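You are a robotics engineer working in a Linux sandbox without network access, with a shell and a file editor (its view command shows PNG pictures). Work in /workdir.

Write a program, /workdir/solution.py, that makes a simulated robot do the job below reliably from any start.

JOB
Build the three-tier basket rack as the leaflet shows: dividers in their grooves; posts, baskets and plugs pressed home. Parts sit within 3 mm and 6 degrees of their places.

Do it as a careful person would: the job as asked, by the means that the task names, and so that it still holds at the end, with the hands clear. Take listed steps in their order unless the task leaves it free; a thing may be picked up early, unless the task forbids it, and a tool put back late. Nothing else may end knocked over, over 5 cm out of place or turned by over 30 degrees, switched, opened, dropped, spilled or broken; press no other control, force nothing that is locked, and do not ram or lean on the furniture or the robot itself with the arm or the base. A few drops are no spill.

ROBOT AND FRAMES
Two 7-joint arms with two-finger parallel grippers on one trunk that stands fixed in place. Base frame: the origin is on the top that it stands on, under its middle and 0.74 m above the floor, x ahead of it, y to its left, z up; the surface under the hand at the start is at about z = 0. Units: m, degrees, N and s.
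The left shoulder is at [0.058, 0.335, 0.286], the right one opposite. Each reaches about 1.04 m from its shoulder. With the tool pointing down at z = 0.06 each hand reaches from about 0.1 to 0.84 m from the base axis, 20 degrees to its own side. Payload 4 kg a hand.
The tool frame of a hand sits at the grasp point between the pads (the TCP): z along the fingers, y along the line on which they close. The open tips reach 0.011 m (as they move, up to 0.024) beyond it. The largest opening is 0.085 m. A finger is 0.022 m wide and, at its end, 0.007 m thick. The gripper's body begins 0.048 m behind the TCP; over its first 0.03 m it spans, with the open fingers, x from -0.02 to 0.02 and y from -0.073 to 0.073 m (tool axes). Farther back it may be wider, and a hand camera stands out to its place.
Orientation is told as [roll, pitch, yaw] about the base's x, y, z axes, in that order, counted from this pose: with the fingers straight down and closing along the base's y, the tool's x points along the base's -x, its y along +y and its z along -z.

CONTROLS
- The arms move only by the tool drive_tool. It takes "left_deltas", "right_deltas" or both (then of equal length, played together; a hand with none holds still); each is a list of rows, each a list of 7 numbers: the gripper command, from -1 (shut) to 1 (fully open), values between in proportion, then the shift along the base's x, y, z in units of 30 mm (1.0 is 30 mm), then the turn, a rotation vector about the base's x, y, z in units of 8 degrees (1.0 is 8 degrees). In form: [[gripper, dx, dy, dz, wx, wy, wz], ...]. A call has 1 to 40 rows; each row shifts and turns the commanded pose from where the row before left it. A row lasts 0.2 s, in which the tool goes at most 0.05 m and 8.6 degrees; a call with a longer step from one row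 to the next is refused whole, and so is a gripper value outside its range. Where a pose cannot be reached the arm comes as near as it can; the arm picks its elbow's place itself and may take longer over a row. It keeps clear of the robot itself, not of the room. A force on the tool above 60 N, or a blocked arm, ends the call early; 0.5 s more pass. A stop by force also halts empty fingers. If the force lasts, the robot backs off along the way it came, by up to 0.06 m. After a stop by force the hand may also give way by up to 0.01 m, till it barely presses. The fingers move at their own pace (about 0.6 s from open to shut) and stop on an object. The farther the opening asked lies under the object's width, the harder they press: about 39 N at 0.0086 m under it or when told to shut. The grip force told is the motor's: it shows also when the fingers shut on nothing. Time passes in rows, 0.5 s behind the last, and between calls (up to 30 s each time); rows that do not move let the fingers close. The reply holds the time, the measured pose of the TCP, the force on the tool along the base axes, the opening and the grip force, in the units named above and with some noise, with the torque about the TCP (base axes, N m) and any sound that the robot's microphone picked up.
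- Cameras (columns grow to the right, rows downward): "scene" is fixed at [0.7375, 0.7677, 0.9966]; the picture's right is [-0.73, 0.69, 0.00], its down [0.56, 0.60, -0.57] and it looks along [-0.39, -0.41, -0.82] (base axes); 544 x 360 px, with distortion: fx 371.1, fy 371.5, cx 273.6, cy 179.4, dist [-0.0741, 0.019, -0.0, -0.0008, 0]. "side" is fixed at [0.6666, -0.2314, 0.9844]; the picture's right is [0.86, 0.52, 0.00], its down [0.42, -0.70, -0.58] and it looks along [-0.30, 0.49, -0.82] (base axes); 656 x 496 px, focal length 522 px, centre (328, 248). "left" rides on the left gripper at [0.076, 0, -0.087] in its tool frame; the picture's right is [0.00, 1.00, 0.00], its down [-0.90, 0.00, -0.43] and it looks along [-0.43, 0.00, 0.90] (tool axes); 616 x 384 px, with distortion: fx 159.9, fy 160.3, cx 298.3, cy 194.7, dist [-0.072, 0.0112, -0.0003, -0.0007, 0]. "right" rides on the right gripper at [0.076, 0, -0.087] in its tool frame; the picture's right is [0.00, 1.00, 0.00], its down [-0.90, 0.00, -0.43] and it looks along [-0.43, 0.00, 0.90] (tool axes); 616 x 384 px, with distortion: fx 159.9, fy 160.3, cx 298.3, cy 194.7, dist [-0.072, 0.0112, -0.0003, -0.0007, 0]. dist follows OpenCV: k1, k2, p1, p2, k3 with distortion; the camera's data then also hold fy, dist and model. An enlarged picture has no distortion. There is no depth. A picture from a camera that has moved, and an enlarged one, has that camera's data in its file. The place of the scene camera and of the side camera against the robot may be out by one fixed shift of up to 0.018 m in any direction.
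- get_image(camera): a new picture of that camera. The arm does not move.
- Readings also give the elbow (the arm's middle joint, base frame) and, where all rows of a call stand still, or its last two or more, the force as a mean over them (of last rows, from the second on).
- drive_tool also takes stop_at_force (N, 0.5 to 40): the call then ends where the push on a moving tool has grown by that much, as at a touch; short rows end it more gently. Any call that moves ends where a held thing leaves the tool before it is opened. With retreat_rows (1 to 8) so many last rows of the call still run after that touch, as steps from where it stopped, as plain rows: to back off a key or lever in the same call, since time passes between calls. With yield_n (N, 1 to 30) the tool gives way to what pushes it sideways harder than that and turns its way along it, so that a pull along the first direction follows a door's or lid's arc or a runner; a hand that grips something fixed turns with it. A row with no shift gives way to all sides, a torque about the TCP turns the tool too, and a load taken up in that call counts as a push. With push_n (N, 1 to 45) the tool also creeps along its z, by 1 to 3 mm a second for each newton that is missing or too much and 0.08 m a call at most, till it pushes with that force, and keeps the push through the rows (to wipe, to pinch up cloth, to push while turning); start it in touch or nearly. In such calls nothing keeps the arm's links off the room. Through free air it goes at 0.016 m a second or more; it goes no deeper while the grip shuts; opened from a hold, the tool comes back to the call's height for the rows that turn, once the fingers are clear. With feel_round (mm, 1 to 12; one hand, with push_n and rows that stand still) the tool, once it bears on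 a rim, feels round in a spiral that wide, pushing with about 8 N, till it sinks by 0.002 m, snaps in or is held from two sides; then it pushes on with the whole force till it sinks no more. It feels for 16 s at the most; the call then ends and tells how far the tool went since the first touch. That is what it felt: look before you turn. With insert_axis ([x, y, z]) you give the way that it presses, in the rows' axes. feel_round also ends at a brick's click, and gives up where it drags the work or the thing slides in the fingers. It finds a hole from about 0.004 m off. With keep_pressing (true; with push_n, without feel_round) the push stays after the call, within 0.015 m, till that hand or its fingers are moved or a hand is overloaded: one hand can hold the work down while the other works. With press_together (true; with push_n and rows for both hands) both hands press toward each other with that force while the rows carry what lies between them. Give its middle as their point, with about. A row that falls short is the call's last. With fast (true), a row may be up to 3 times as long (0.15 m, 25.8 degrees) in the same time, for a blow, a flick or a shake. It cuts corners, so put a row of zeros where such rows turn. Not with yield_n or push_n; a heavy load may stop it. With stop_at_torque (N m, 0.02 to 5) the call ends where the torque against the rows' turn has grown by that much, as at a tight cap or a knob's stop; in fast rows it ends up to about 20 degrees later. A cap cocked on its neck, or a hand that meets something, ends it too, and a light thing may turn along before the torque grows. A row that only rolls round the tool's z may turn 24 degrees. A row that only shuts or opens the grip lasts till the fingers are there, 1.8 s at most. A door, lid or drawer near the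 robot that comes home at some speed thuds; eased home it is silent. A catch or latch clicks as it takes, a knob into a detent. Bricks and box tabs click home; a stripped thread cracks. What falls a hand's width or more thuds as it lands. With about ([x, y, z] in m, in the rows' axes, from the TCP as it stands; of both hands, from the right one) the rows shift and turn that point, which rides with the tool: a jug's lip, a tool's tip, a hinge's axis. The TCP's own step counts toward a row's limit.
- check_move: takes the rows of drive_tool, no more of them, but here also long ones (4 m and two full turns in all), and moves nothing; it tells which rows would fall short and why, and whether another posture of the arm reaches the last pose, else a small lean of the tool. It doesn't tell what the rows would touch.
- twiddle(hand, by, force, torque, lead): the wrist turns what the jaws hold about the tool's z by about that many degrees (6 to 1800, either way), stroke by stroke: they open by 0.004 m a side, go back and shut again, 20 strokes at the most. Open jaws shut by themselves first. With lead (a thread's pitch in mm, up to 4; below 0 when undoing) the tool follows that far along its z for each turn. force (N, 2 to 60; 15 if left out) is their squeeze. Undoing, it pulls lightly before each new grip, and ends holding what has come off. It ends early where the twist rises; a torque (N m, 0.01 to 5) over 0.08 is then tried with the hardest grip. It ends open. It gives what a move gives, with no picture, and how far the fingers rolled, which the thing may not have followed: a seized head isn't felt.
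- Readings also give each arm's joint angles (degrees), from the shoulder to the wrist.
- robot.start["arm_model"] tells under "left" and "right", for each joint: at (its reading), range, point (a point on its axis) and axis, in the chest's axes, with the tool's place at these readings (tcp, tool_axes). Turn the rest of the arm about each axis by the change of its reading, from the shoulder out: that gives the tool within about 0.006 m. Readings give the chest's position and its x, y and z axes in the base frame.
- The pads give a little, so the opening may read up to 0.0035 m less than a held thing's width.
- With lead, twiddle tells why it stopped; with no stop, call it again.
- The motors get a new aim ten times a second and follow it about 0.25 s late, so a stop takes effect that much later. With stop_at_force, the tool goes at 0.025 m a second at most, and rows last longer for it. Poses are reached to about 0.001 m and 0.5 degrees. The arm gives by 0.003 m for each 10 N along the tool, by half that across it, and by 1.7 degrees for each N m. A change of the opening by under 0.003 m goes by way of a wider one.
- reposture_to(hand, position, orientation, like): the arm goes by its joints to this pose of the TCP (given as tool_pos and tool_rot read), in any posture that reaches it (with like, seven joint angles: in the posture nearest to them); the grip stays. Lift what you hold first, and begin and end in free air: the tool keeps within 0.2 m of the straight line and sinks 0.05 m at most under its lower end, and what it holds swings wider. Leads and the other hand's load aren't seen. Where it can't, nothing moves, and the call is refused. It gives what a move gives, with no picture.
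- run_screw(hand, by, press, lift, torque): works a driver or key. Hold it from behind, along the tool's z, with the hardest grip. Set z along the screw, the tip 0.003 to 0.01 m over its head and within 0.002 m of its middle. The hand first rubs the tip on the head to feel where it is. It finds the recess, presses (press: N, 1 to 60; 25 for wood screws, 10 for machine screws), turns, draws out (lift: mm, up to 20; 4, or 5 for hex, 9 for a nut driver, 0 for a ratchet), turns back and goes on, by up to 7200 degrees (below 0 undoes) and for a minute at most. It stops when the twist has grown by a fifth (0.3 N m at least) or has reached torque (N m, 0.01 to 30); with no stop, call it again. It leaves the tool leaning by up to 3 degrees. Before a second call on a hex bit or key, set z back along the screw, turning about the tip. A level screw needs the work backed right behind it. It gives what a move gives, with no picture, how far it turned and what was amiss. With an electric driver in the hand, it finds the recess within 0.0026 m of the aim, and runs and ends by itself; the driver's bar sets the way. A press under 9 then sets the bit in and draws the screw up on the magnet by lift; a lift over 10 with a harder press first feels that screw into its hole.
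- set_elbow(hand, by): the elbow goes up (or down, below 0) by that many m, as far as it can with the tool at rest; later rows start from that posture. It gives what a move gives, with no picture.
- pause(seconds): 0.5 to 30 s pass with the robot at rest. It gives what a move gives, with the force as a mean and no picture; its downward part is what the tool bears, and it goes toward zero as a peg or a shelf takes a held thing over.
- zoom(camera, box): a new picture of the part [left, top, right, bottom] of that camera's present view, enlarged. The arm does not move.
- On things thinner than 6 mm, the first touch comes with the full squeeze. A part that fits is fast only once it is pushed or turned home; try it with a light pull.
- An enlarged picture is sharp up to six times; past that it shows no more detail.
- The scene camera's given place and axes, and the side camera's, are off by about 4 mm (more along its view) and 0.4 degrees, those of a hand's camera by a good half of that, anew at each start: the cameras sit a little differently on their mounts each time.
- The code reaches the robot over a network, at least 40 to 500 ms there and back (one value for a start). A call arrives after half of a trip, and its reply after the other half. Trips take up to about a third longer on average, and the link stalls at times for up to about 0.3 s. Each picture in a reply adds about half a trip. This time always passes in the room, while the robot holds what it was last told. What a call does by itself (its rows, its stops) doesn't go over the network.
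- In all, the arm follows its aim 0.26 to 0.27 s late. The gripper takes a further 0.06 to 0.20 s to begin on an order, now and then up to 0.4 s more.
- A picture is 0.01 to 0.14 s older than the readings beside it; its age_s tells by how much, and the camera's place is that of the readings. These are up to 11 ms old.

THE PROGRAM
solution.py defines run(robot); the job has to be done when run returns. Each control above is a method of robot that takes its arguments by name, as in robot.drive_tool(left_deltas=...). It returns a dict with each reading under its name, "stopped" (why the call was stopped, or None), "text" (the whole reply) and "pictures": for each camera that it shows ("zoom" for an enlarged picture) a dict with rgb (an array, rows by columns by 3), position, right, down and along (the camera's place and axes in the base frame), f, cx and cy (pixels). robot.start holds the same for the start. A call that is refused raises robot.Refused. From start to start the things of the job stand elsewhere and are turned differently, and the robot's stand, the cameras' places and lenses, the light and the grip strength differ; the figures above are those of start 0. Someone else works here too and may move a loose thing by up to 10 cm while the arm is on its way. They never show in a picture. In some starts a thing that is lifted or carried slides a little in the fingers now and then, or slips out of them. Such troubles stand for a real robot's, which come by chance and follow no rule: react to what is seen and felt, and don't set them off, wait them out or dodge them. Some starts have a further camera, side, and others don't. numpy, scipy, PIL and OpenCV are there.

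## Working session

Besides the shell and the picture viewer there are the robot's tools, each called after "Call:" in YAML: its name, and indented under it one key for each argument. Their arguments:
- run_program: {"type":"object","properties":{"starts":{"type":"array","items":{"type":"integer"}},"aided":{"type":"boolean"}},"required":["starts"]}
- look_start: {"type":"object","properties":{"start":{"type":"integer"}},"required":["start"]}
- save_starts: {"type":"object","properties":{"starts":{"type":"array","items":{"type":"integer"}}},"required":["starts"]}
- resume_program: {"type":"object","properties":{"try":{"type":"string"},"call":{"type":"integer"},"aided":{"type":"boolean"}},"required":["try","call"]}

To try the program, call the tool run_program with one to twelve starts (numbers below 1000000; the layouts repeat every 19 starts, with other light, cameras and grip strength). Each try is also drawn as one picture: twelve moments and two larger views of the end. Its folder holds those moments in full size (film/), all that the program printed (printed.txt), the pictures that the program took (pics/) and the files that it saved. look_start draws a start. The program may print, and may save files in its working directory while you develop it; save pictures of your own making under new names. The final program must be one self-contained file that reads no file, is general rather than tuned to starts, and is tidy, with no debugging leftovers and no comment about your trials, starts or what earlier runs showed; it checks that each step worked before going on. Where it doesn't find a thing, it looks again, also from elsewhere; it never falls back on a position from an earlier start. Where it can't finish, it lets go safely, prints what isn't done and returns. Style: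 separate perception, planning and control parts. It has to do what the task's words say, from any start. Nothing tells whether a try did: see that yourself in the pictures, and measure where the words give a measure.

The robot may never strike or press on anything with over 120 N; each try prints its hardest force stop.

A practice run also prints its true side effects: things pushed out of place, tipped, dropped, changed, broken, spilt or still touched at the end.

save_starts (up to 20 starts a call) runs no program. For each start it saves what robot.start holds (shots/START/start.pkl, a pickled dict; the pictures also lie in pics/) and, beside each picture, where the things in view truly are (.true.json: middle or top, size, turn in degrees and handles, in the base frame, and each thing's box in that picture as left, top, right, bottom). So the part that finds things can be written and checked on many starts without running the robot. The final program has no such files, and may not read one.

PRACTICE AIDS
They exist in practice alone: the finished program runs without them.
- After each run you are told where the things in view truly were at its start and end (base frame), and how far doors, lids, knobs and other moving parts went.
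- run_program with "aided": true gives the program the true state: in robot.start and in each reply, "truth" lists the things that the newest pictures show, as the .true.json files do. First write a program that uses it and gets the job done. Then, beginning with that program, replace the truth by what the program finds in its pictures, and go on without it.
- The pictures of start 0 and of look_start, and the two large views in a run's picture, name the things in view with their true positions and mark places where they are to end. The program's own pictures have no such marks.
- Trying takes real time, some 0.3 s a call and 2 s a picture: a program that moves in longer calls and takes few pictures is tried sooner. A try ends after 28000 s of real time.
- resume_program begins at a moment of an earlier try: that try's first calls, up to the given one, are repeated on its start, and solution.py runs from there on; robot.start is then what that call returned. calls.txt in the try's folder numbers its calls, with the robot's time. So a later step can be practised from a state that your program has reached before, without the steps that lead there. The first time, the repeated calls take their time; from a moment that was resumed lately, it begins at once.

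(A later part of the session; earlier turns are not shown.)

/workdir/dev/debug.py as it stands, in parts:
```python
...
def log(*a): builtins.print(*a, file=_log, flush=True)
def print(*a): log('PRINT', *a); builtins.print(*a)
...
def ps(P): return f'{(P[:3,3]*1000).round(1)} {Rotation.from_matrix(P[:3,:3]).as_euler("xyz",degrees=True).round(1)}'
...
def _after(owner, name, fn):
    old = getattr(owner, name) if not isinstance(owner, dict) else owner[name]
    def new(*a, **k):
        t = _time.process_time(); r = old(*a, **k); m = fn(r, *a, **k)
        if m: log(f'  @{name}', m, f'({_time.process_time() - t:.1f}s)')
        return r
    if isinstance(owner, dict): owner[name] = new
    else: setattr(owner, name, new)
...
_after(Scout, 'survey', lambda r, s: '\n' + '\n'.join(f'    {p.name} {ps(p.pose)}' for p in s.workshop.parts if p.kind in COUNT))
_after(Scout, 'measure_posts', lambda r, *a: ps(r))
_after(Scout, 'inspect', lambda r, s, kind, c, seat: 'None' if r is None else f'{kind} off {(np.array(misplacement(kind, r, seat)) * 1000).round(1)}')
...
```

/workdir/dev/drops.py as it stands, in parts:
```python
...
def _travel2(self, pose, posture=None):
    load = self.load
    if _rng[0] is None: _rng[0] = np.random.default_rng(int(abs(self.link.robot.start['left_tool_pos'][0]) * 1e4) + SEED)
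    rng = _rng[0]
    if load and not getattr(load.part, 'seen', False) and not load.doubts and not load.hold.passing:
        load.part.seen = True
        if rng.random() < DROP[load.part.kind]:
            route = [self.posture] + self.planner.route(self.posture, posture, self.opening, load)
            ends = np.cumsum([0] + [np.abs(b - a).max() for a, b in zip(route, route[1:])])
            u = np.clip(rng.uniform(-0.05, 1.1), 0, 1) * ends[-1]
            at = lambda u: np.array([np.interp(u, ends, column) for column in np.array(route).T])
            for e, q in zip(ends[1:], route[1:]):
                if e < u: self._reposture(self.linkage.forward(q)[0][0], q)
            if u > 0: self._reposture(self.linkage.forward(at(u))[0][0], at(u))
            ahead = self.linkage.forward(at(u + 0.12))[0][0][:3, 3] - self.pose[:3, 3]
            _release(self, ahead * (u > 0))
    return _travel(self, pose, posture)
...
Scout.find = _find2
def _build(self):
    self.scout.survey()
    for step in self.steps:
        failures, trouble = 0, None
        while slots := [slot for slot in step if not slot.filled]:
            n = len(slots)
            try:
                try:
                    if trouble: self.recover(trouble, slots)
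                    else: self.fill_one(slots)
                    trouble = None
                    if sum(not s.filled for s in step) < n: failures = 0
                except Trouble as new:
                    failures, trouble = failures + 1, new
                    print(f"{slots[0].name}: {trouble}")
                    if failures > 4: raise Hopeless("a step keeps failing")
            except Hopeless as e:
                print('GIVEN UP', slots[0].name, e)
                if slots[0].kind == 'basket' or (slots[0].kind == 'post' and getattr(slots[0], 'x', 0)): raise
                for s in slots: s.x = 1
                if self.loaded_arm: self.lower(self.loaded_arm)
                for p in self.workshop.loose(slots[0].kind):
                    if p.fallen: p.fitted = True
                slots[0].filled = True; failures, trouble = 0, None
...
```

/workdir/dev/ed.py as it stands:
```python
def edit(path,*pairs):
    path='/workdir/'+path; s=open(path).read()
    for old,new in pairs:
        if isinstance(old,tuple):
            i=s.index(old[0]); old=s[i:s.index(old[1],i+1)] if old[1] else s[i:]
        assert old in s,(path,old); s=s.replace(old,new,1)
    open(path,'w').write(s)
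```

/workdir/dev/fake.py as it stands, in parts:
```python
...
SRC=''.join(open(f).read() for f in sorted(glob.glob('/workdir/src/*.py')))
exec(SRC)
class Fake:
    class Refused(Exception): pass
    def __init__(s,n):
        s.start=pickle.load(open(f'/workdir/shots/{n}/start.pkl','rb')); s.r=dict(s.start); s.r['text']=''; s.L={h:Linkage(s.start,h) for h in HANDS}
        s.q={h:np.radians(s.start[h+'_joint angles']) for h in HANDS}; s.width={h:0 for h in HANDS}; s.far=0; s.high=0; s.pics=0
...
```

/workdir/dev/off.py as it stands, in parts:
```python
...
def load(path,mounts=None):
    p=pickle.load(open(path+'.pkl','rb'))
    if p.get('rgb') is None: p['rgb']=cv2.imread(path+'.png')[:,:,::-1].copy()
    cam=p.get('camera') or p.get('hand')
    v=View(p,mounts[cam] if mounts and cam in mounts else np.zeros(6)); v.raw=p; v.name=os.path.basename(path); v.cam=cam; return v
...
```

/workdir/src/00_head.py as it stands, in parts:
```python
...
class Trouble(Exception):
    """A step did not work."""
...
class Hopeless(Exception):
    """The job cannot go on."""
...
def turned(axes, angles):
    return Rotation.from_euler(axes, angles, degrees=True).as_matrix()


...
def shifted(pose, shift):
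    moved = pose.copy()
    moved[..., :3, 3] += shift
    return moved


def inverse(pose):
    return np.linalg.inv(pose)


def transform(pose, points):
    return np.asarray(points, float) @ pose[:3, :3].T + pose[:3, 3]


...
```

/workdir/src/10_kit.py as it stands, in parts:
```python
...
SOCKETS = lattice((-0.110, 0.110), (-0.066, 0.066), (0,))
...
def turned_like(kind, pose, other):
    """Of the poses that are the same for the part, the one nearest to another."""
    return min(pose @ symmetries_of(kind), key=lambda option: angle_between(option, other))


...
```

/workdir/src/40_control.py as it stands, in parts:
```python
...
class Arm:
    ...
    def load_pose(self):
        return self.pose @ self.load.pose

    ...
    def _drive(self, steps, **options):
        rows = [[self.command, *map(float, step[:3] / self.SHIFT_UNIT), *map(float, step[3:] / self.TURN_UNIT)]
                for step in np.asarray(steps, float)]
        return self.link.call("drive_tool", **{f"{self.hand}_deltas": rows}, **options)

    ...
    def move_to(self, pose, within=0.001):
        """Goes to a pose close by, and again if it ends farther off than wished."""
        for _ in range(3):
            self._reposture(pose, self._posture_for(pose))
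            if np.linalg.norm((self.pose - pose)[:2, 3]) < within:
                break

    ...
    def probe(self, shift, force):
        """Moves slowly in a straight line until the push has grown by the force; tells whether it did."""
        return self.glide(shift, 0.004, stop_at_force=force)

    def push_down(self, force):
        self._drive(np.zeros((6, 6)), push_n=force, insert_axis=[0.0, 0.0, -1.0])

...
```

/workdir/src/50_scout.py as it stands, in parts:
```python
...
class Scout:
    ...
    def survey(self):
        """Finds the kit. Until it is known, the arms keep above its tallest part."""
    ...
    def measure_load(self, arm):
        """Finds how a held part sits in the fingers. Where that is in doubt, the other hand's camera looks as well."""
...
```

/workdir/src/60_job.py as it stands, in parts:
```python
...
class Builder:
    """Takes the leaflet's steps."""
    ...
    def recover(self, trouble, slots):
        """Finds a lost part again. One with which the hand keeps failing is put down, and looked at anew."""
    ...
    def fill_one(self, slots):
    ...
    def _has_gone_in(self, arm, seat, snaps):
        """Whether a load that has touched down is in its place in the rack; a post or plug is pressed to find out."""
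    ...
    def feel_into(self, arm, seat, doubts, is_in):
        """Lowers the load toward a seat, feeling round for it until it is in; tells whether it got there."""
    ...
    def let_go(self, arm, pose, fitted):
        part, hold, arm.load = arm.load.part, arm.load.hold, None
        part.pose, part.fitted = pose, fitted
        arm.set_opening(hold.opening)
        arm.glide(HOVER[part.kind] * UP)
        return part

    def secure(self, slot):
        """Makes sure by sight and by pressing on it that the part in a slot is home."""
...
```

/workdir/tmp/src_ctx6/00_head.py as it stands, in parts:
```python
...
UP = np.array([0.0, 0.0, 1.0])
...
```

```bash
cd /workdir && sed -n 330,600p src/30_planning.py
```

```text
                return route
        return None

    def _search(self, nodes, trip):
        """The cheapest clear way through the postures, from the first to the second. A load is kept low."""
        gaps, places = self.clearance(nodes, trip.opening, trip.load), self.linkage.forward(nodes)[0][:, :3, 3]
        usable = {1, *np.flatnonzero((gaps > trip.margin) & (places[:, 0] < trip.farthest))}
        steps = np.abs(nodes[:, None] - nodes[None])
        cost = steps.max(2) + 0.15 * steps.sum(2) + 0.3 + (1.5 * places[:, 2] if trip.load else 0)
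        queue, settled = [(0.0, 0.0, (0,))], set()
        while queue:
            _, so_far, path = heapq.heappop(queue)
            at = path[-1]
            if at in settled or (at and not self._leg_is_clear(nodes[path[-2]], nodes[at], gaps[[path[-2], at]], trip)):
                continue
            if at == 1:
                return [nodes[i] for i in path[1:]]
            settled.add(at)
            for i in usable - settled:
                heapq.heappush(queue, (so_far + cost[at, i] + (cost[i, 1] if i != 1 else 0), so_far + cost[at, i], path + (i,)))
        return None

    def shun_cost(self, goals):
        """A cost for tool poses close to those with which a step has failed."""
        costs = np.zeros(len(goals))
        for pose in self.shunned:
            alike = (np.einsum("nij,ij->n", goals[:, :3, :3], pose[:3, :3]) - 1) / 2 > np.cos(np.radians(40))
            costs += 3.0 * (alike & (np.linalg.norm(goals[:, :3, 3] - pose[:3, 3], axis=1) < 0.025))
        return costs

    def rate_approaches(self, goals, retreats, opening, load=None, touching=(), final_opening=None):
        """For tool poses that are reached in a straight line from goal + retreat: the postures at the
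        line's start and a margin (m), below 0 where the line is out of reach or not clear."""
        goals = np.asarray(goals)
        retreats = np.broadcast_to(retreats, (len(goals), 3))
        postures, slack = self.linkage.solve(shifted(goals, retreats))
        margin = np.full(len(goals), 0.03)
        q = postures.copy()
        for share in (1.0, 0.0, 0.33, 0.66):
            alive = np.flatnonzero((slack > np.radians(2.5)) & (margin > 0))
            if not len(alive):
                break
            q[alive], here = self.linkage.solve(shifted(goals[alive], share * retreats[alive]), near=postures[alive])
            slack[alive] = np.minimum(slack[alive], here)
            near = [self.workshop.ground, *touching] if share < 1 else ()
            margin[alive] = np.minimum(margin[alive], self.clearance(q[alive], opening, load, near))
            if final_opening is not None:
                margin[alive] = np.minimum(margin[alive], self.clearance(q[alive], final_opening, load, near))
        return postures, np.minimum(margin, (np.degrees(slack) - 2.5) * 0.002)


def by_corner(corner, pitch, width):
    """The tool pose with this pitch at which the fingers' lowest edge lies at the corner."""
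    return tool_pose(corner, 0, pitch) @ pose_of((0.011 * np.sign(pitch), 0, -tip_length(width)))


def by_end(depth, pitch, width):
    """The tool pose with this pitch at which the fingers reach so far down from a short part's upper end."""
    return by_corner((0.006 * np.sign(pitch) * np.cos(np.radians(2 * pitch)), 0, -depth), pitch, width)


PITCHES = (0, -10, 10, -18, 18, -25, 25, -32, 32, -40, 40)


def upright_holds(kind):
    if kind == "post":
        return [Hold(tool_pose((0, 0, -0.021), 0, pitch), 0.031, 0.017, abs(pitch + 6) / 25) for pitch in PITCHES]
    if kind == "divider":
        return [Hold(tool_pose((0, 0, -0.001), 0, pitch), 0.022, 0.0025, abs(pitch) / 25) for pitch in PITCHES]
    if kind == "plug":
        return [Hold(by_end(0.0108, pitch, 0.020), opening, 0.020, abs(pitch) / 12 + (0.040 - opening) / 0.006)
                for opening in (0.040, 0.030) for pitch in PITCHES]
    return [Hold(tool_pose((0, 0.0660, -0.010), yaw, pitch), 0.044, 0.0245, abs(pitch) / 12)
            for yaw in (0, 180) for pitch in PITCHES[:7]]


def fallen_holds(kind):
    """A lying part is held with the finger tips down at the surface, one that leans or stands on its head by an end
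    or edge. A post can be taken aslant at its top, so that a turn stands it up; all other holds leave the part's top
    free for the other hand."""
    def aslant(radius, along, slant):
        corner = (radius - 0.0012, 0, along - radius * np.sin(np.radians(2 * slant)))
        return tool_pose(corner, 0, -slant) @ pose_of((0.011 * np.sign(90 - slant), 0, -tip_length(2 * radius)))

    def across(side, roll, pitch):
        depth = 0.001 + 0.018 * abs(np.sin(np.radians(roll)))
        return pose_of((0.045, 0, -0.031), turned("x", 90 * side + roll)) @ by_end(depth, pitch, 0.036)

    def passing(pose, width, cost=0.0, feels=True):
        return Hold(pose, width + 0.014, width, 2.0 + cost, feels, True)

    holds = []
    if kind == "post":
        holds += [Hold(aslant(POST_RADIUS, along, slant), 0.031, 0.017, abs(slant - 40) / 25 - 40 * (along + 0.018), True)
                  for along in (-0.018, -0.036) for slant in (40, 28, 55)]
        holds += [passing(aslant(POST_RADIUS, along, slant), 0.017, abs(slant - 90) / 40)
                  for along in (-0.066, -0.078, -0.090) for slant in (90, 65, 115, 140)]
    elif kind == "plug":
        holds += [passing(aslant(PLUG_RADIUS, along, slant), 0.0132, abs(slant - 90) / 12)
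                  for along, slant in ((-0.026, 90), (-0.0135, 72), (-0.0405, 103))]
        holds += [passing(pose_of(-PLUG_HEIGHT * UP, turned("y", 180)) @ by_end(0.009, pitch, 0.013), 0.0132, abs(pitch) / 12, False)
                  for pitch in PITCHES]
    elif kind == "divider":
        holds += [passing(across(side, roll, pitch), 0.036 * np.cos(np.radians(roll)), (abs(roll) + abs(pitch)) / 15)
                  for side in (-1, 1) for roll, pitch in ((0, 0), (0, -22), (0, 22), (-10, 0), (10, 0), (-20, 0), (20, 0), (-30, 0), (30, 0))]
        holds += [passing(tool_pose((x, 0, -0.031), 0, pitch) @ pose_of(-tip_length(0) * UP), 0.0025, 0.5, False)
                  for x, pitch in [(0.042, pitch) for pitch in range(0, 211, 30)] + [(0.015, 150), (0.015, 180), (0.015, 210)]]
    return holds + [replace(hold, pose=hold.pose @ level_pose((0, 0, 0), 180)) for hold in holds]


HOVER = {"post": 0.072, "divider": 0.060, "plug": 0.050, "basket": 0.065}


def margin_cost(margins):
    return np.where(margins > 0.0015, 4.0 * np.maximum(1 - margins / 0.016, 0) ** 2 + 1.5 * (1 - margins / 0.03) ** 2, np.inf)


def rate_seats(planner, load, seats):
    """Every way to set a load into one of the seats: the part's poses, the postures above them and their costs."""
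    kind = load.part.kind
    poses = np.concatenate([seat @ symmetries_of(kind) for seat in seats])
    receivers = [part for part in planner.workshop.parts if part.fitted]
    postures, margins = planner.alone().rate_approaches(
        poses @ inverse(load.pose), HOVER[kind] * UP, load.hold.width, load, receivers, load.hold.opening)
    return poses, postures, margin_cost(margins)


def plan_seat(planner, posture, load, seats):
    """The cheapest way to one of the seats: which seat, the part's pose in it and the posture above it; or None."""
    poses, postures, costs = rate_seats(planner, load, seats)
    costs = costs + 0.4 * np.abs(postures - posture).max(1) + planner.shun_cost(poses @ inverse(load.pose))
    i = np.argmin(costs)
    return (i * len(seats) // len(poses), poses[i], postures[i]) if np.isfinite(costs[i]) else None


@dataclass
class Grasp:
    """How an arm takes a part: the turn that suits the part's frame to the hold, and whence the tool comes."""
    part: Part
    hold: Hold
    turn: np.ndarray
    retreat: np.ndarray
    posture: np.ndarray
    cost: float

    @property
    def pose(self):
        return self.part.pose @ self.turn @ self.hold.pose


def _ways_out(goals, part, offered):
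    """Whence the tool comes to each of its poses at a part: from behind it, or from above, in the plane of the pads."""
    if offered:
        return -0.05 * goals[:, :3, 2]
    return HOVER[part.kind] * unit(UP - goals[:, :3, 1] * goals[:, 2, 1, None])


def _spares_surface(goals, part, hold):
    """At which of the tool's poses the fingers reach no lower than the part does."""
    fingers = np.vstack(finger_corners(hold.opening) + finger_corners(hold.width))
    return (goals[:, 2, :3] @ fingers.T).min(1) + goals[:, 2, 3] > corners_of(part.kind, part.pose)[:, 2].min() - 0.001


def plan_grasp(planner, posture, part, seats, offered=False):
    """The cheapest grasp with which this arm can also set the part into one of the seats, or pass it on; or None.
    An offered part is one that the other hand holds out."""
    touching = [part] + [other for other in planner.workshop.parts if other.kind == f"{part.kind} holder" and not part.fallen]
    best = None
    for hold in upright_holds(part.kind) + (fallen_holds(part.kind) if lean_of(part.pose) > 12 and not offered else []):
        turns = symmetries_of(part.kind)
        turns = turns[offered | _spares_surface(part.pose @ turns @ hold.pose, part, hold)]
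        if not len(turns) or (best and best.cost < hold.cost + 1.0):
            continue
        goals = part.pose @ turns @ hold.pose
        retreats = _ways_out(goals, part, offered)
        postures, margins = planner.rate_approaches(shifted(goals, 0.008 * hold.feels * UP), retreats, hold.opening, None, touching)
        costs = (hold.cost + margin_cost(margins) + 0.3 * np.abs(postures - posture).max(1) + planner.shun_cost(goals)
                 + 2.0 * ~planner.has_sight(shifted(goals, retreats), part.pose[:3, 3]))
        if np.isfinite(costs).any() and not hold.passing:
            _, at_seats, seat_costs = rate_seats(planner, Load(part, inverse(hold.pose), hold), seats)
            costs += (seat_costs + 0.4 * np.abs(postures[:, None] - at_seats).max(2)).min(1)
        i = np.argmin(costs)
        if costs[i] < (best.cost if best else np.inf):
            best = Grasp(part, hold, turns[i], retreats[i], postures[i], costs[i])
    return best


MEETING_PLACES = ((0.40, 0.0, 0.30), (0.42, 0.12, 0.27), (0.40, -0.10, 0.30))


def plan_offer(giver, taker, giver_posture, taker_posture, load, seats):
    """A tool pose and posture in which one hand holds out its load so that the other can take it to a seat; or None."""
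    kind = load.part.kind
    poses = np.array([pose_of(place, turn) for place in MEETING_PLACES for turn in Rotation.random(700, random_state=0).as_matrix()])
    gives = poses @ inverse(load.pose)
    postures, slack = giver.linkage.solve(gives)
    good = np.flatnonzero(slack > 0.15)
    good = good[giver.clearance(postures[good], load.hold.opening, load) > 0.025]
    takes = poses[good, None] @ symmetries_of(kind)[::1 if kind == "divider" else 6] @ upright_holds(kind)[0].pose
    ease = taker.linkage.solve(takes)[1].reshape(takes.shape[:2]).max(1)
    facing = (gives[good] - takes[:, 0])[:, :3, 2] @ unit(taker.linkage.shoulder - giver.linkage.shoulder)
    merits = np.minimum(np.minimum(slack[good], ease), 0.5) + 0.2 * facing - taker.shun_cost(takes[:, 0])
    workshop = copy(taker.workshop)
    for i in good[np.argsort(-merits)[:12]]:
        offered = replace(load.part, pose=poses[i])
        workshop.parts = [offered if part is load.part else part for part in taker.workshop.parts]
        planner = replace(taker, workshop=workshop, other_arm=giver.body(postures[i], load.hold.opening))
        if plan_grasp(planner, taker_posture, offered, seats, True) and giver.route(giver_posture, postures[i], load.hold.width, load):
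            return gives[i], postures[i]
    return None


def plan_press(planner, posture, place, retreat, touching):
    """The cheapest way to bring a shut finger's tip down on a place: cost, tool pose and posture above it; or None."""
    options = lattice(range(0, 360, 30), (0, -12, 12, -24, 24))
    goals = np.array([level_pose(place, yaw) @ by_corner((0, 0.0035, 0), pitch, 0) for yaw, pitch in options])
    postures, margins = planner.rate_approaches(goals, retreat, 0.0, None, touching)
    costs = np.abs(options[:, 1]) / 24 + margin_cost(margins) + 0.5 * np.abs(postures - posture).max(1)
    i = np.argmin(costs)
    return (costs[i], goals[i], postures[i]) if np.isfinite(costs[i]) else None


def search_pattern(kind, seat, doubts):
    """Level offsets at which to feel for a seat: the aim itself and, the more it is in doubt, rings round it."""
    if kind == "divider":
        return [across * seat[:3, 1] for across in (0, 0.002, -0.002, 0.004, -0.004)[:1 + 2 * doubts]]
    rings = [(0, 0)] + [(1, angle) for angle in (0, 180, 60, 240, 120, 300)] + [(1.75, angle) for angle in range(30, 360, 60)]
    step = 0.0025 if kind == "basket" else 0.0032
    return [turned("z", angle) @ (radius * step, 0, 0) for radius, angle in rings[:1 + 6 * doubts]]


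def plan_look(planner, posture, lens, target, distance, slant, bearing, opening, load=None, wrist=None):
    """A clear tool pose and posture from which the camera has the target ahead of the fingers, or None.

    The camera stands about so far from the target, slant degrees off the vertical, toward the bearing
    (degrees from +x; None leaves it free). wrist is the angle wished for the last joint."""
    options = []
    for yaw, extra, more, off in itertools.product(range(0, 360, 20), (0, 0.05, 0.11), (0, 14, 28), (0, 17)):
        tool = tool_pose((0, 0, 0), yaw, 25 - off - slant - more)
        sight = tool[:3, :3] @ turned("y", off) @ lens[:3, 2]
        aside = 0 if bearing is None else abs((yaw - bearing) % 360 - 180)
        options.append((shifted(tool, target - (distance + extra) * sight - tool[:3, :3] @ lens[:3, 3]),
                        extra / 0.06 + more / 14 + aside / 20 + abs(25 - off - slant - more) / 60 + 1.5 * (off == 0)))
    poses, costs = map(np.array, zip(*[option for option in options if option[1] < 7]))
    postures, slack = planner.linkage.solve(poses)
    costs = costs + 0.5 * np.abs(postures - posture).max(1) + np.where(slack > 0.06, 0, np.inf)
    costs += 3.0 * ~planner.has_sight(poses, target)
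    if wrist is not None:
        costs += np.abs(np.degrees(postures[:, 6]) - wrist) / 20
    for batch in np.array_split(np.argsort(costs), 12):
        good = batch[(planner.clearance(postures[batch], opening, load) > 0.028) & np.isfinite(costs[batch])]
        if len(good):
            return poses[good[0]], postures[good[0]]
    return None
```

```bash
cd /workdir && cat > /tmp/e.py <<'EOF'
exec(open('/workdir/dev/ed.py').read())
edit('dev/debug.py',
 ("_after(Scout, 'measure_posts', lambda r, *a: ps(r))",
  "_after(Scout, 'measure_posts', lambda r, s, b, places, *a: ' '.join('None' if p is None else str(((p - b.pose @ q)[:3, 3] * 1000).round(1)) for p, q in zip(r, places)))\n"
  "_after(Builder, 'check_tier', lambda r, s, slot, *a: ps(slot.pose))"))
src = open('dev/drops.py').read()
a = src.index('def _build(self):')
src = src[:a] + '''CAP = 1800
def _build(self):
    self.scout.survey()
    failures, trouble = Counter(), None
    while slots := self.due_slots:
        if self.station.link.readings['t'] > CAP: raise Hopeless('time cap')
        try:
            try:
                if trouble: self.recover(trouble, slots)
                elif any(slot.part for slot in slots): self.secure(next(slot for slot in slots if slot.part))
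                else: self.fill_one(slots)
                trouble = None
            except Trouble as new:
                trouble = new; key = (slots[0].name, len(slots)); failures[key] += 1
                print(f"{slots[0].name}: {trouble}")
                if failures[key] > 5: raise Hopeless("a step keeps failing")
        except Hopeless as e:
            print('GIVEN UP', slots[0].name, e)
            raise
Builder.build = _build
SEED = 0
'''
open('dev/drops.py', 'w').write(src)
EOF
python /tmp/e.py; cat dev/ed.py; nproc; free -g; (OMP_NUM_THREADS=1 timeout 560 python -u dev/fake.py 0 v 2>&1 | tail -40)
```

```text
def edit(path,*pairs):
    path='/workdir/'+path; s=open(path).read()
    for old,new in pairs:
        if isinstance(old,tuple):
            i=s.index(old[0]); old=s[i:s.index(old[1],i+1)] if old[1] else s[i:]
        assert old in s,(path,old); s=s.replace(old,new,1)
    open(path,'w').write(s)
2
               total        used        free      shared  buff/cache   available
Mem:               3           0           3           0           0           3
Swap:              0           0           0
t=105 divider [0.385 0.595 0.061] left hold 1.00 cost 2.68 (1.8s) far 0.00 high 0.00
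t=136 divider [0.385 0.64  0.061] left hold 1.00 cost 3.03 (1.7s) far 0.38 high 0.23
t=160 post [ 0.35  -0.013  0.12 ] left hold 0.16 cost 1.42 (1.1s) far 0.38 high 0.19
t=190 post [ 0.35  -0.059  0.12 ] left hold 0.16 cost 1.65 (2.3s) far 0.35 high 0.28
t=220 post [0.35  0.033 0.12 ] left hold 0.76 cost 2.04 (2.2s) far 0.35 high 0.27
t=246 post [ 0.35  -0.105  0.12 ] left hold 1.04 cost 2.70 (4.2s) far 0.35 high 0.22
t=277 pink basket [ 0.192 -0.032  0.06 ] left hold 0.00 cost 1.53 (0.8s) far 0.36 high 0.22
t=325 divider [0.385 0.55  0.061] left hold 0.40 cost 1.72 (1.4s) far 0.33 high 0.24
t=352 post [0.415 0.033 0.12 ] left hold 0.16 cost 1.39 (1.3s) far 0.38 high 0.29
t=377 post [ 0.415 -0.013  0.12 ] left hold 0.16 cost 1.48 (1.3s) far 0.41 high 0.32
t=403 post [ 0.415 -0.059  0.12 ] left hold 0.16 cost 1.62 (3.5s) far 0.41 high 0.32
t=431 post [ 0.415 -0.105  0.12 ] left hold 0.16 cost 1.95 (2.5s) far 0.41 high 0.32
t=461 yellow basket [0.218 0.605 0.06 ] left hold 0.00 cost 0.95 (1.4s) far 0.41 high 0.32
t=511 divider [0.385 0.685 0.061] left hold 0.00 cost 1.42 (1.5s) far 0.33 high 0.41
t=546 plug [0.171 0.147 0.035] left hold 2.08 cost 3.08 (2.6s) far 0.39 high 0.36
t=575 plug [0.343 0.125 0.036] left hold 0.00 cost 0.87 (1.1s) far 0.28 high 0.36
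t=604 plug [0.484 0.213 0.024] left hold 0.00 cost 0.71 (3.0s) far 0.34 high 0.36
t=628 plug [ 0.488 -0.151  0.023] left hold 0.83 cost 2.10 (7.2s) far 0.48 high 0.36
The rack is built.
0 l2.7 l3.0 l1.4 l1.6 l2.0 l2.7 l1.5 l1.7 l1.4 l1.5 l1.6 l2.0 l0.9 l1.4 l3.1 l0.9 l0.7 l2.1 sim 662 wall 61 pics 34 far 0.49
```

```bash
cd /workdir && (OMP_NUM_THREADS=1 nohup python -u dev/fake.py 1,2,3,4,5,6,7,8,9 > tmp/fakeA.txt 2>&1 &) ; (OMP_NUM_THREADS=1 nohup python -u dev/fake.py 12,10,11,13,14,15,16,17,18 > tmp/fakeB.txt 2>&1 &); grep -n "entered basket" -B14 -A3 runs/015_start3/log.txt | cut -c1-230 | head -60
```

```text
406-#243 zoom left measure_load
407-      TRUE pink basket [0.22, 0.3, 0.218] yaw 90.0 tilt 1
408-  @sight_basket pink 79 [221.3 299.4 241.8] [  1.3  -0.1 -89.7] d=[-0.1  1.8 -0.7] [ 1.1 -0.1 -0. ] (0.2s)
409-  @bring seat [219.9 299.5 177.2] [  0.1  -0.1 -89.7] (0.8s)
410-#244 t=681.4 l repos err=[-0.3  0.4 -0.3] dq=0.5 -> [0.2837, 0.2993, 0.1837] [1.1, 0.1, 90.3] F[-0.3, 0.3, 0.1] T[-0.03, -0.07, 0.01] w=0.0241 
411-#245 t=683.3 l drive g=-1.00 d=[  0.   0. -25.] stop=4 -> [0.2835, 0.2999, 0.1674] [1.0, 0.1, 90.3] F[-0.5, -0.6, -2.6] T[0.0, -0.11, -0.03] w=0.0241 STOP:stopped in row 7 (left hand): the force on the tool changed by as much 
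412-      >> heard: snap
413-#246 zoom left measure_load
414-      TRUE pink basket [0.218, 0.301, 0.153] yaw 90.0 tilt 0
415-      TRUE short post [0.152, 0.411, 0.113] yaw -58.0 tilt 0
416-      TRUE short post [0.153, 0.191, 0.114] yaw 135.0 tilt 0
417-      TRUE short post [0.284, 0.191, 0.114] yaw 135.0 tilt 0
418-      TRUE short post [0.284, 0.411, 0.113] yaw 135.0 tilt 0
419-  @sight_basket pink 75 [219.3 300.7 177.4] [  0.3  -0.2 -89.6] d=[-0.2 -0.1 -0.3] [ 0.2 -0.1  0.1] (0.2s)
420:  @entered basket True touch [-0.5  1.   0.4] then [-0.6  1.2  0.2]
421-#247 t=684.6 l drive g=0.05 d=[0. 0. 0.]  -> [0.283, 0.2994, 0.1677] [1.0, 0.1, 90.3] F[0.4, 0.1, -0.4] T[0.01, -0.01, -0.03] w=0.0447 
422-#248 t=686.6 l drive g=0.05 d=[ 0.  0. 65.]  -> [0.284, 0.2997, 0.2326] [0.9, 0.1, 90.3] F[-0.2, -0.7, -1.0] T[0.01, -0.01, -0.01] w=0.0447 
423-#249 t=688.6 l repos err=[0.1 0.2 0.7] dq=0.8 -> [0.2261, 0.3371, 0.3101] [-0.2, -2.0, 80.1] F[0.0, -0.4, 0.1] T[0.0, -0.02, -0.04] w=0.0447 
--
610-#361 zoom left measure_load
611-      TRUE yellow basket [0.221, 0.3, 0.323] yaw 90.0 tilt 1
612-  @sight_basket yellow 80 [221.1 298.2 346.4] [  1.5  -0.3 -89.6] d=[ 1.   1.  -1.5] [ 1.3 -0.2  0.2] (0.2s)
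613-  @bring seat [220.4 299.1 282.5] [  0.1  -0.1 -89.7] (1.1s)
614-#362 t=917.8 l repos err=[-0.   0.2 -0.3] dq=0.3 -> [0.2852, 0.3, 0.2895] [-1.0, 0.1, -89.8] F[-0.4, 0.2, -2.0] T[0.01, -0.12, 0.0] w=0.0245 
615-#363 t=919.7 l drive g=-1.00 d=[  0.   0. -25.] stop=4 -> [0.2847, 0.2998, 0.2721] [-1.0, 0.1, -89.7] F[-0.5, 0.4, -1.3] T[0.06, -0.01, 0.03] w=0.0245 STOP:stopped in row 6 (left hand): the force on the tool changed by as much
616-      >> heard: snap
617-#364 zoom left measure_load
618-      TRUE grey divider [0.221, 0.261, 0.052] yaw 90.0 tilt 0
619-      TRUE grey divider [0.22, 0.341, 0.052] yaw 90.0 tilt 0
620-      TRUE yellow basket [0.219, 0.3, 0.258] yaw 90.0 tilt 0
621-      TRUE short post [0.285, 0.411, 0.218] yaw 90.0 tilt 0
622-      TRUE short post [0.286, 0.191, 0.218] yaw 135.0 tilt 0
623-  @sight_basket yellow 80 [219.8 299.1 281.7] [  0.3   0.1 -89.7] d=[-0.2 -0.   0.1] [ 0.1  0.1 -0.2] (0.2s)
624:  @entered basket True touch [-0.6 -0.2 -0.9] then [-0.6  0.  -0.8]
625-#365 t=921.2 l drive g=0.05 d=[0. 0. 0.]  -> [0.2848, 0.2996, 0.2732] [-1.0, 0.1, -89.7] F[0.5, 0.6, -1.0] T[0.02, -0.01, -0.04] w=0.0442 
626-#366 t=923.2 l drive g=0.05 d=[ 0.  0. 65.]  -> [0.2841, 0.2999, 0.3385] [-0.9, 0.1, -89.7] F[-0.9, 0.1, -0.1] T[0.01, 0.03, 0.02] w=0.0442 
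627-#367 t=925.0 l repos err=[-0.1 -0.2  0.1] dq=2.8 -> [0.2141, 0.2615, 0.4147] [0.0, -1.9, -100.0] F[0.3, -0.4, -0.9] T[0.01, -0.02, 0.0] w=0.0442 
```

```bash
cd /workdir && python - <<'EOF'
import pickle
ids = {tuple(pickle.load(open(f'shots/{n}/start.pkl','rb'))['left_tool_pos']): n for n in range(19)}
open('dev/xb.py','w').write('''

# basket insertion experiment
IDS = %r
def _id(self): 
    p = np.array(self.station.link.robot.start['left_tool_pos']); return min(IDS.items(), key=lambda kv: np.linalg.norm(p - kv[0]))[1]
''' % ids + '''
def x_state(self, arm, seat, tag, look=True):
    before = (arm.load_pose - seat)[:3, 3] * 1000
    if look: self.scout.measure_load(arm)
    m = (transform(turned_like('basket', arm.load_pose, seat), SOCKETS) - transform(seat, SOCKETS)) * 1000
    log('  @X', tag, 'tool-based', before.round(1), 'heights', m[:, 2].round(1), 'xy', m[:, :2].mean(0).round(1), 'snaps', self.station.link.snaps)
    return m[:, 2].max()
def x_circle(arm, radius, force):
    a = np.radians(np.arange(0, 361, 36)); pts = np.vstack([[0, 0], radius * np.c_[np.cos(a), np.sin(a)], [0, 0], [0, 0]])
    arm._drive(np.c_[np.diff(pts, axis=0), np.zeros((len(pts) - 1, 4))], push_n=force, insert_axis=[0.0, 0.0, -1.0])
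def x_try(self, arm, seat, how, offset):
    log('  @X ===== trial', how, (offset * 1000).round(1))
    arm.move_to(shifted(seat @ inverse(arm.load.pose), offset + 0.014 * UP), 0.0007)
    force = {'W3': 3, 'W6': 6, 'F': 3}[how]
    arm.push_down(force)
    if x_state(self, arm, seat, 'push') < 6: return True
    if how == 'F':
        arm._drive(np.zeros((3, 6)), push_n=8, feel_round=6, insert_axis=[0.0, 0.0, -1.0])
        return x_state(self, arm, seat, 'feel') < 6
    for radius in (1.5, 2.5, 3.5, 4.5, 5.5):
        x_circle(arm, radius / 1000, force)
        if x_state(self, arm, seat, f'circle {radius}') < 6: return True
    return False
_insert = Builder.insert
def _insert2(self, arm, slot, seat):
    n = _id(self); rng = np.random.default_rng(n * 100 + self.slots.index(slot))
    direction = turned('z', rng.uniform(0, 360))[:, 0]
    rough = (slot.base == 'pink') == (n % 2 == 0)
    if slot.kind == 'post' and rough:
        snaps = self.station.link.snaps
        if not self.feel_into(arm, seat, arm.load.doubts, lambda: self._has_gone_in(arm, seat, snaps)):
            raise Trouble(f"the {arm.load.part.name} did not go in")
        arm._drive(np.tile(np.r_[direction * rng.uniform(0.001, 0.003) / 2, 0, 0, 0], (2, 1)))
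        slot.part = self.let_go(arm, seat, True); slot.done = self.station.link.snaps > snaps
        return
    if slot.kind != 'basket' or getattr(slot, 'tried', False): return _insert(self, arm, slot, seat)
    slot.tried = True
    hows = ['W3', 'F', 'W6']; k = (n // 2 + (slot.base == 'pink')) % 3
    for how in hows[k:] + hows[:k]:
        if x_try(self, arm, seat, how, direction * (0 if rough else 0.003)):
            log('  @X RESULT', how, 'rough' if rough else 'offset', 'ok')
            slot.part = self.let_go(arm, seat, True); return
        log('  @X RESULT', how, 'rough' if rough else 'offset', 'FAILED')
        arm.probe((seat[2, 3] + 0.02 - arm.load_pose[2, 3]) * UP, 8); self.scout.measure_load(arm)
    return _insert(self, arm, slot, seat)
Builder.insert = _insert2
_init = Builder.__init__
def _init2(self, robot):
    _init(self, robot)
    self.steps = [step for step in self.steps if step[0].kind != 'divider' and (step[0].kind != 'plug' or _id(self) in (4,))]
    self.slots = [slot for step in self.steps for slot in step]
Builder.__init__ = _init2
_fill = Builder.fill_one
def _fill2(self, slots):
    if self.station.link.readings['t'] > 1100: raise Hopeless('time cap')
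    return _fill(self, slots)
Builder.fill_one = _fill2
''')
EOF
cat tmp/fakeA.txt tmp/fakeB.txt
```

```text
(no output)
```

```bash
cd /workdir && python - <<'EOF'
exec(open('/workdir/dev/ed.py').read())
edit('dev/fake.py', ("exec(SRC)\n", "exec(SRC+''.join(open('/workdir/dev/'+f).read() for f in os.environ.get('EXTRA','').split()))\n"))
EOF
sleep 200; cat tmp/fakeA.txt tmp/fakeB.txt; EXTRA="debug.py xb.py" OMP_NUM_THREADS=1 timeout 300 python -u dev/fake.py 4 2>&1 | tail; grep -E "@X|Trace|Error|check_tier|measure_posts" tmp/fake/log.txt | head -30; tail -5 tmp/fake/log.txt
```

```text
The rack is built.
1 l2.7 l3.0 l1.4 l1.6 l2.3 l2.7 l1.6 l1.7 l1.4 l1.5 l1.6 l2.0 l1.0 l1.3 l3.1 l0.7 l1.1 l2.2 sim 655 wall 66 pics 34 far 0.49
The rack is built.
2 l2.7 l3.0 l1.5 l1.6 r1.5 r2.8 r1.6 l1.6 l1.4 l1.5 l1.6 l2.0 l1.0 l1.4 l3.6 l3.1 l2.4 l2.1 sim 661 wall 76 pics 34 far 0.49
The rack is built.
3 l2.7 l3.0 l1.4 l1.5 l2.3 l2.7 l1.4 l1.7 l1.4 l1.5 l1.6 l2.0 l1.0 l1.4 l3.1 l0.7 l0.8 l2.1 sim 656 wall 59 pics 34 far 0.49
The rack is built.
12 l2.0 l2.2 l1.4 l1.5 l1.9 l2.4 l1.1 l1.3 l1.4 l1.6 l1.7 l1.8 l1.1 l1.5 l2.9 l2.2 l2.7 l1.2 sim 655 wall 70 pics 34 far 0.50
The rack is built.
10 l2.7 l3.0 l1.4 l1.5 l2.3 l2.7 l1.7 l1.6 l1.4 l1.5 l1.6 l2.0 l1.0 l1.4 l3.1 l0.7 l1.0 l2.1 sim 656 wall 59 pics 34 far 0.49
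The rack is built.
11 l2.7 l3.0 l1.4 l1.6 l2.3 l2.7 l1.5 l1.7 l1.4 l1.5 l1.6 l2.0 l1.0 l1.4 l3.1 l1.1 l1.9 l2.1 sim 657 wall 61 pics 34 far 0.49
The rack is built.
13 l2.7 l3.0 l1.4 l1.6 l2.0 l2.7 l1.5 l1.7 l1.4 l1.5 l1.6 l2.0 l1.0 l1.4 l3.1 l0.8 l1.3 l2.1 sim 659 wall 53 pics 34 far 0.49
The rack is built.
4 r1.7 r1.7 r2.3 r3.2 r1.6 r1.4 r1.3 l1.8 l1.9 l1.4 l2.3 l3.2 l0.7 l2.1 sim 683 wall 85 pics 30 far 0.49
#108 zoom left measure_posts
  @measure_posts [0. 0. 0.] [0. 0. 0.] [0. 0. 0.] [0. 0. 0.] (1.3s)
  @check_tier [  0.   0. 105.] [0. 0. 0.] (1.5s)
  @X ===== trial W6 [-1.   2.8  0. ]
  @X push tool-based [-1.   2.8 14. ] heights [14. 14. 14. 14.] xy [-1.   2.8] snaps 5
  @X circle 1.5 tool-based [-1.   2.8 14. ] heights [14. 14. 14. 14.] xy [-1.   2.8] snaps 6
  @X circle 2.5 tool-based [-1.   2.8 14. ] heights [14. 14. 14. 14.] xy [-1.   2.8] snaps 7
  @X circle 3.5 tool-based [-1.   2.8 14. ] heights [14. 14. 14. 14.] xy [-1.   2.8] snaps 8
  @X circle 4.5 tool-based [-1.   2.8 14. ] heights [14. 14. 14. 14.] xy [-1.   2.8] snaps 9
  @X circle 5.5 tool-based [-1.   2.8 14. ] heights [14. 14. 14. 14.] xy [-1.   2.8] snaps 10
  @X RESULT W6 offset FAILED
  @X ===== trial W3 [-1.   2.8  0. ]
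  @X push tool-based [-1.   2.8 14. ] heights [14. 14. 14. 14.] xy [-1.   2.8] snaps 11
  @X circle 1.5 tool-based [-1.   2.8 14. ] heights [14. 14. 14. 14.] xy [-1.   2.8] snaps 12
  @X circle 2.5 tool-based [-1.   2.8 14. ] heights [14. 14. 14. 14.] xy [-1.   2.8] snaps 13
  @X circle 3.5 tool-based [-1.   2.8 14. ] heights [14. 14. 14. 14.] xy [-1.   2.8] snaps 14
  @X circle 4.5 tool-based [-1.   2.8 14. ] heights [14. 14. 14. 14.] xy [-1.   2.8] snaps 15
  @X circle 5.5 tool-based [-1.   2.8 14. ] heights [14. 14. 14. 14.] xy [-1.   2.8] snaps 16
  @X RESULT W3 offset FAILED
  @X ===== trial F [-1.   2.8  0. ]
  @X push tool-based [-1.   2.8 14. ] heights [14. 14. 14. 14.] xy [-1.   2.8] snaps 17
  @X feel tool-based [-1.   2.8 14. ] heights [14. 14. 14. 14.] xy [-1.   2.8] snaps 18
  @X RESULT F offset FAILED
#213 zoom left measure_posts
  @measure_posts [0. 0. 0.] [0. 0. 0.] [0. 0. 0.] [0. 0. 0.] (0.1s)
  @check_tier [  0.   0. 105.] [0. 0. 0.] (0.3s)
  @X ===== trial W3 [-0.  0.  0.]
  @X push tool-based [-0.  0. 14.] heights [14. 14. 14. 14.] xy [-0.  0.] snaps 24
  @X circle 1.5 tool-based [-0.  0. 14.] heights [14. 14. 14. 14.] xy [-0.  0.] snaps 25
  @X circle 2.5 tool-based [-0.  0. 14.] heights [14. 14. 14. 14.] xy [-0.  0.] snaps 26
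#310 t=678.0 l drive g=-0.05 d=[0. 0. 0.]  -> [0.1513, 0.4107, 0.3093] [-0.0, -10.0, 135.0] F[0.0, 0.0, -0.2] T[0.0, -0.01, 0.01] w=0.04 
#311 t=679.7 l drive g=-0.05 d=[ 0.  0. 50.]  -> [0.1513, 0.4107, 0.3593] [-0.0, -10.0, 135.0] F[0.0, 0.0, -0.2] T[0.0, -0.01, 0.01] w=0.04 
#312 t=683.4 l repos err=[0. 0. 0.] dq=0.0 -> [0.37, 0.68, 0.36] [-0.0, 0.0, -140.0] F[0.0, 0.0, -0.2] T[0.0, -0.01, 0.01] w=0.04 
PRINT The rack is built.
PRINT 4 r1.7 r1.7 r2.3 r3.2 r1.6 r1.4 r1.3 l1.8 l1.9 l1.4 l2.3 l3.2 l0.7 l2.1 sim 683 wall 85 pics 30 far 0.49
```

```bash
cd /workdir && dev/build dev/xb.py
```

```text
2387 solution.py
```

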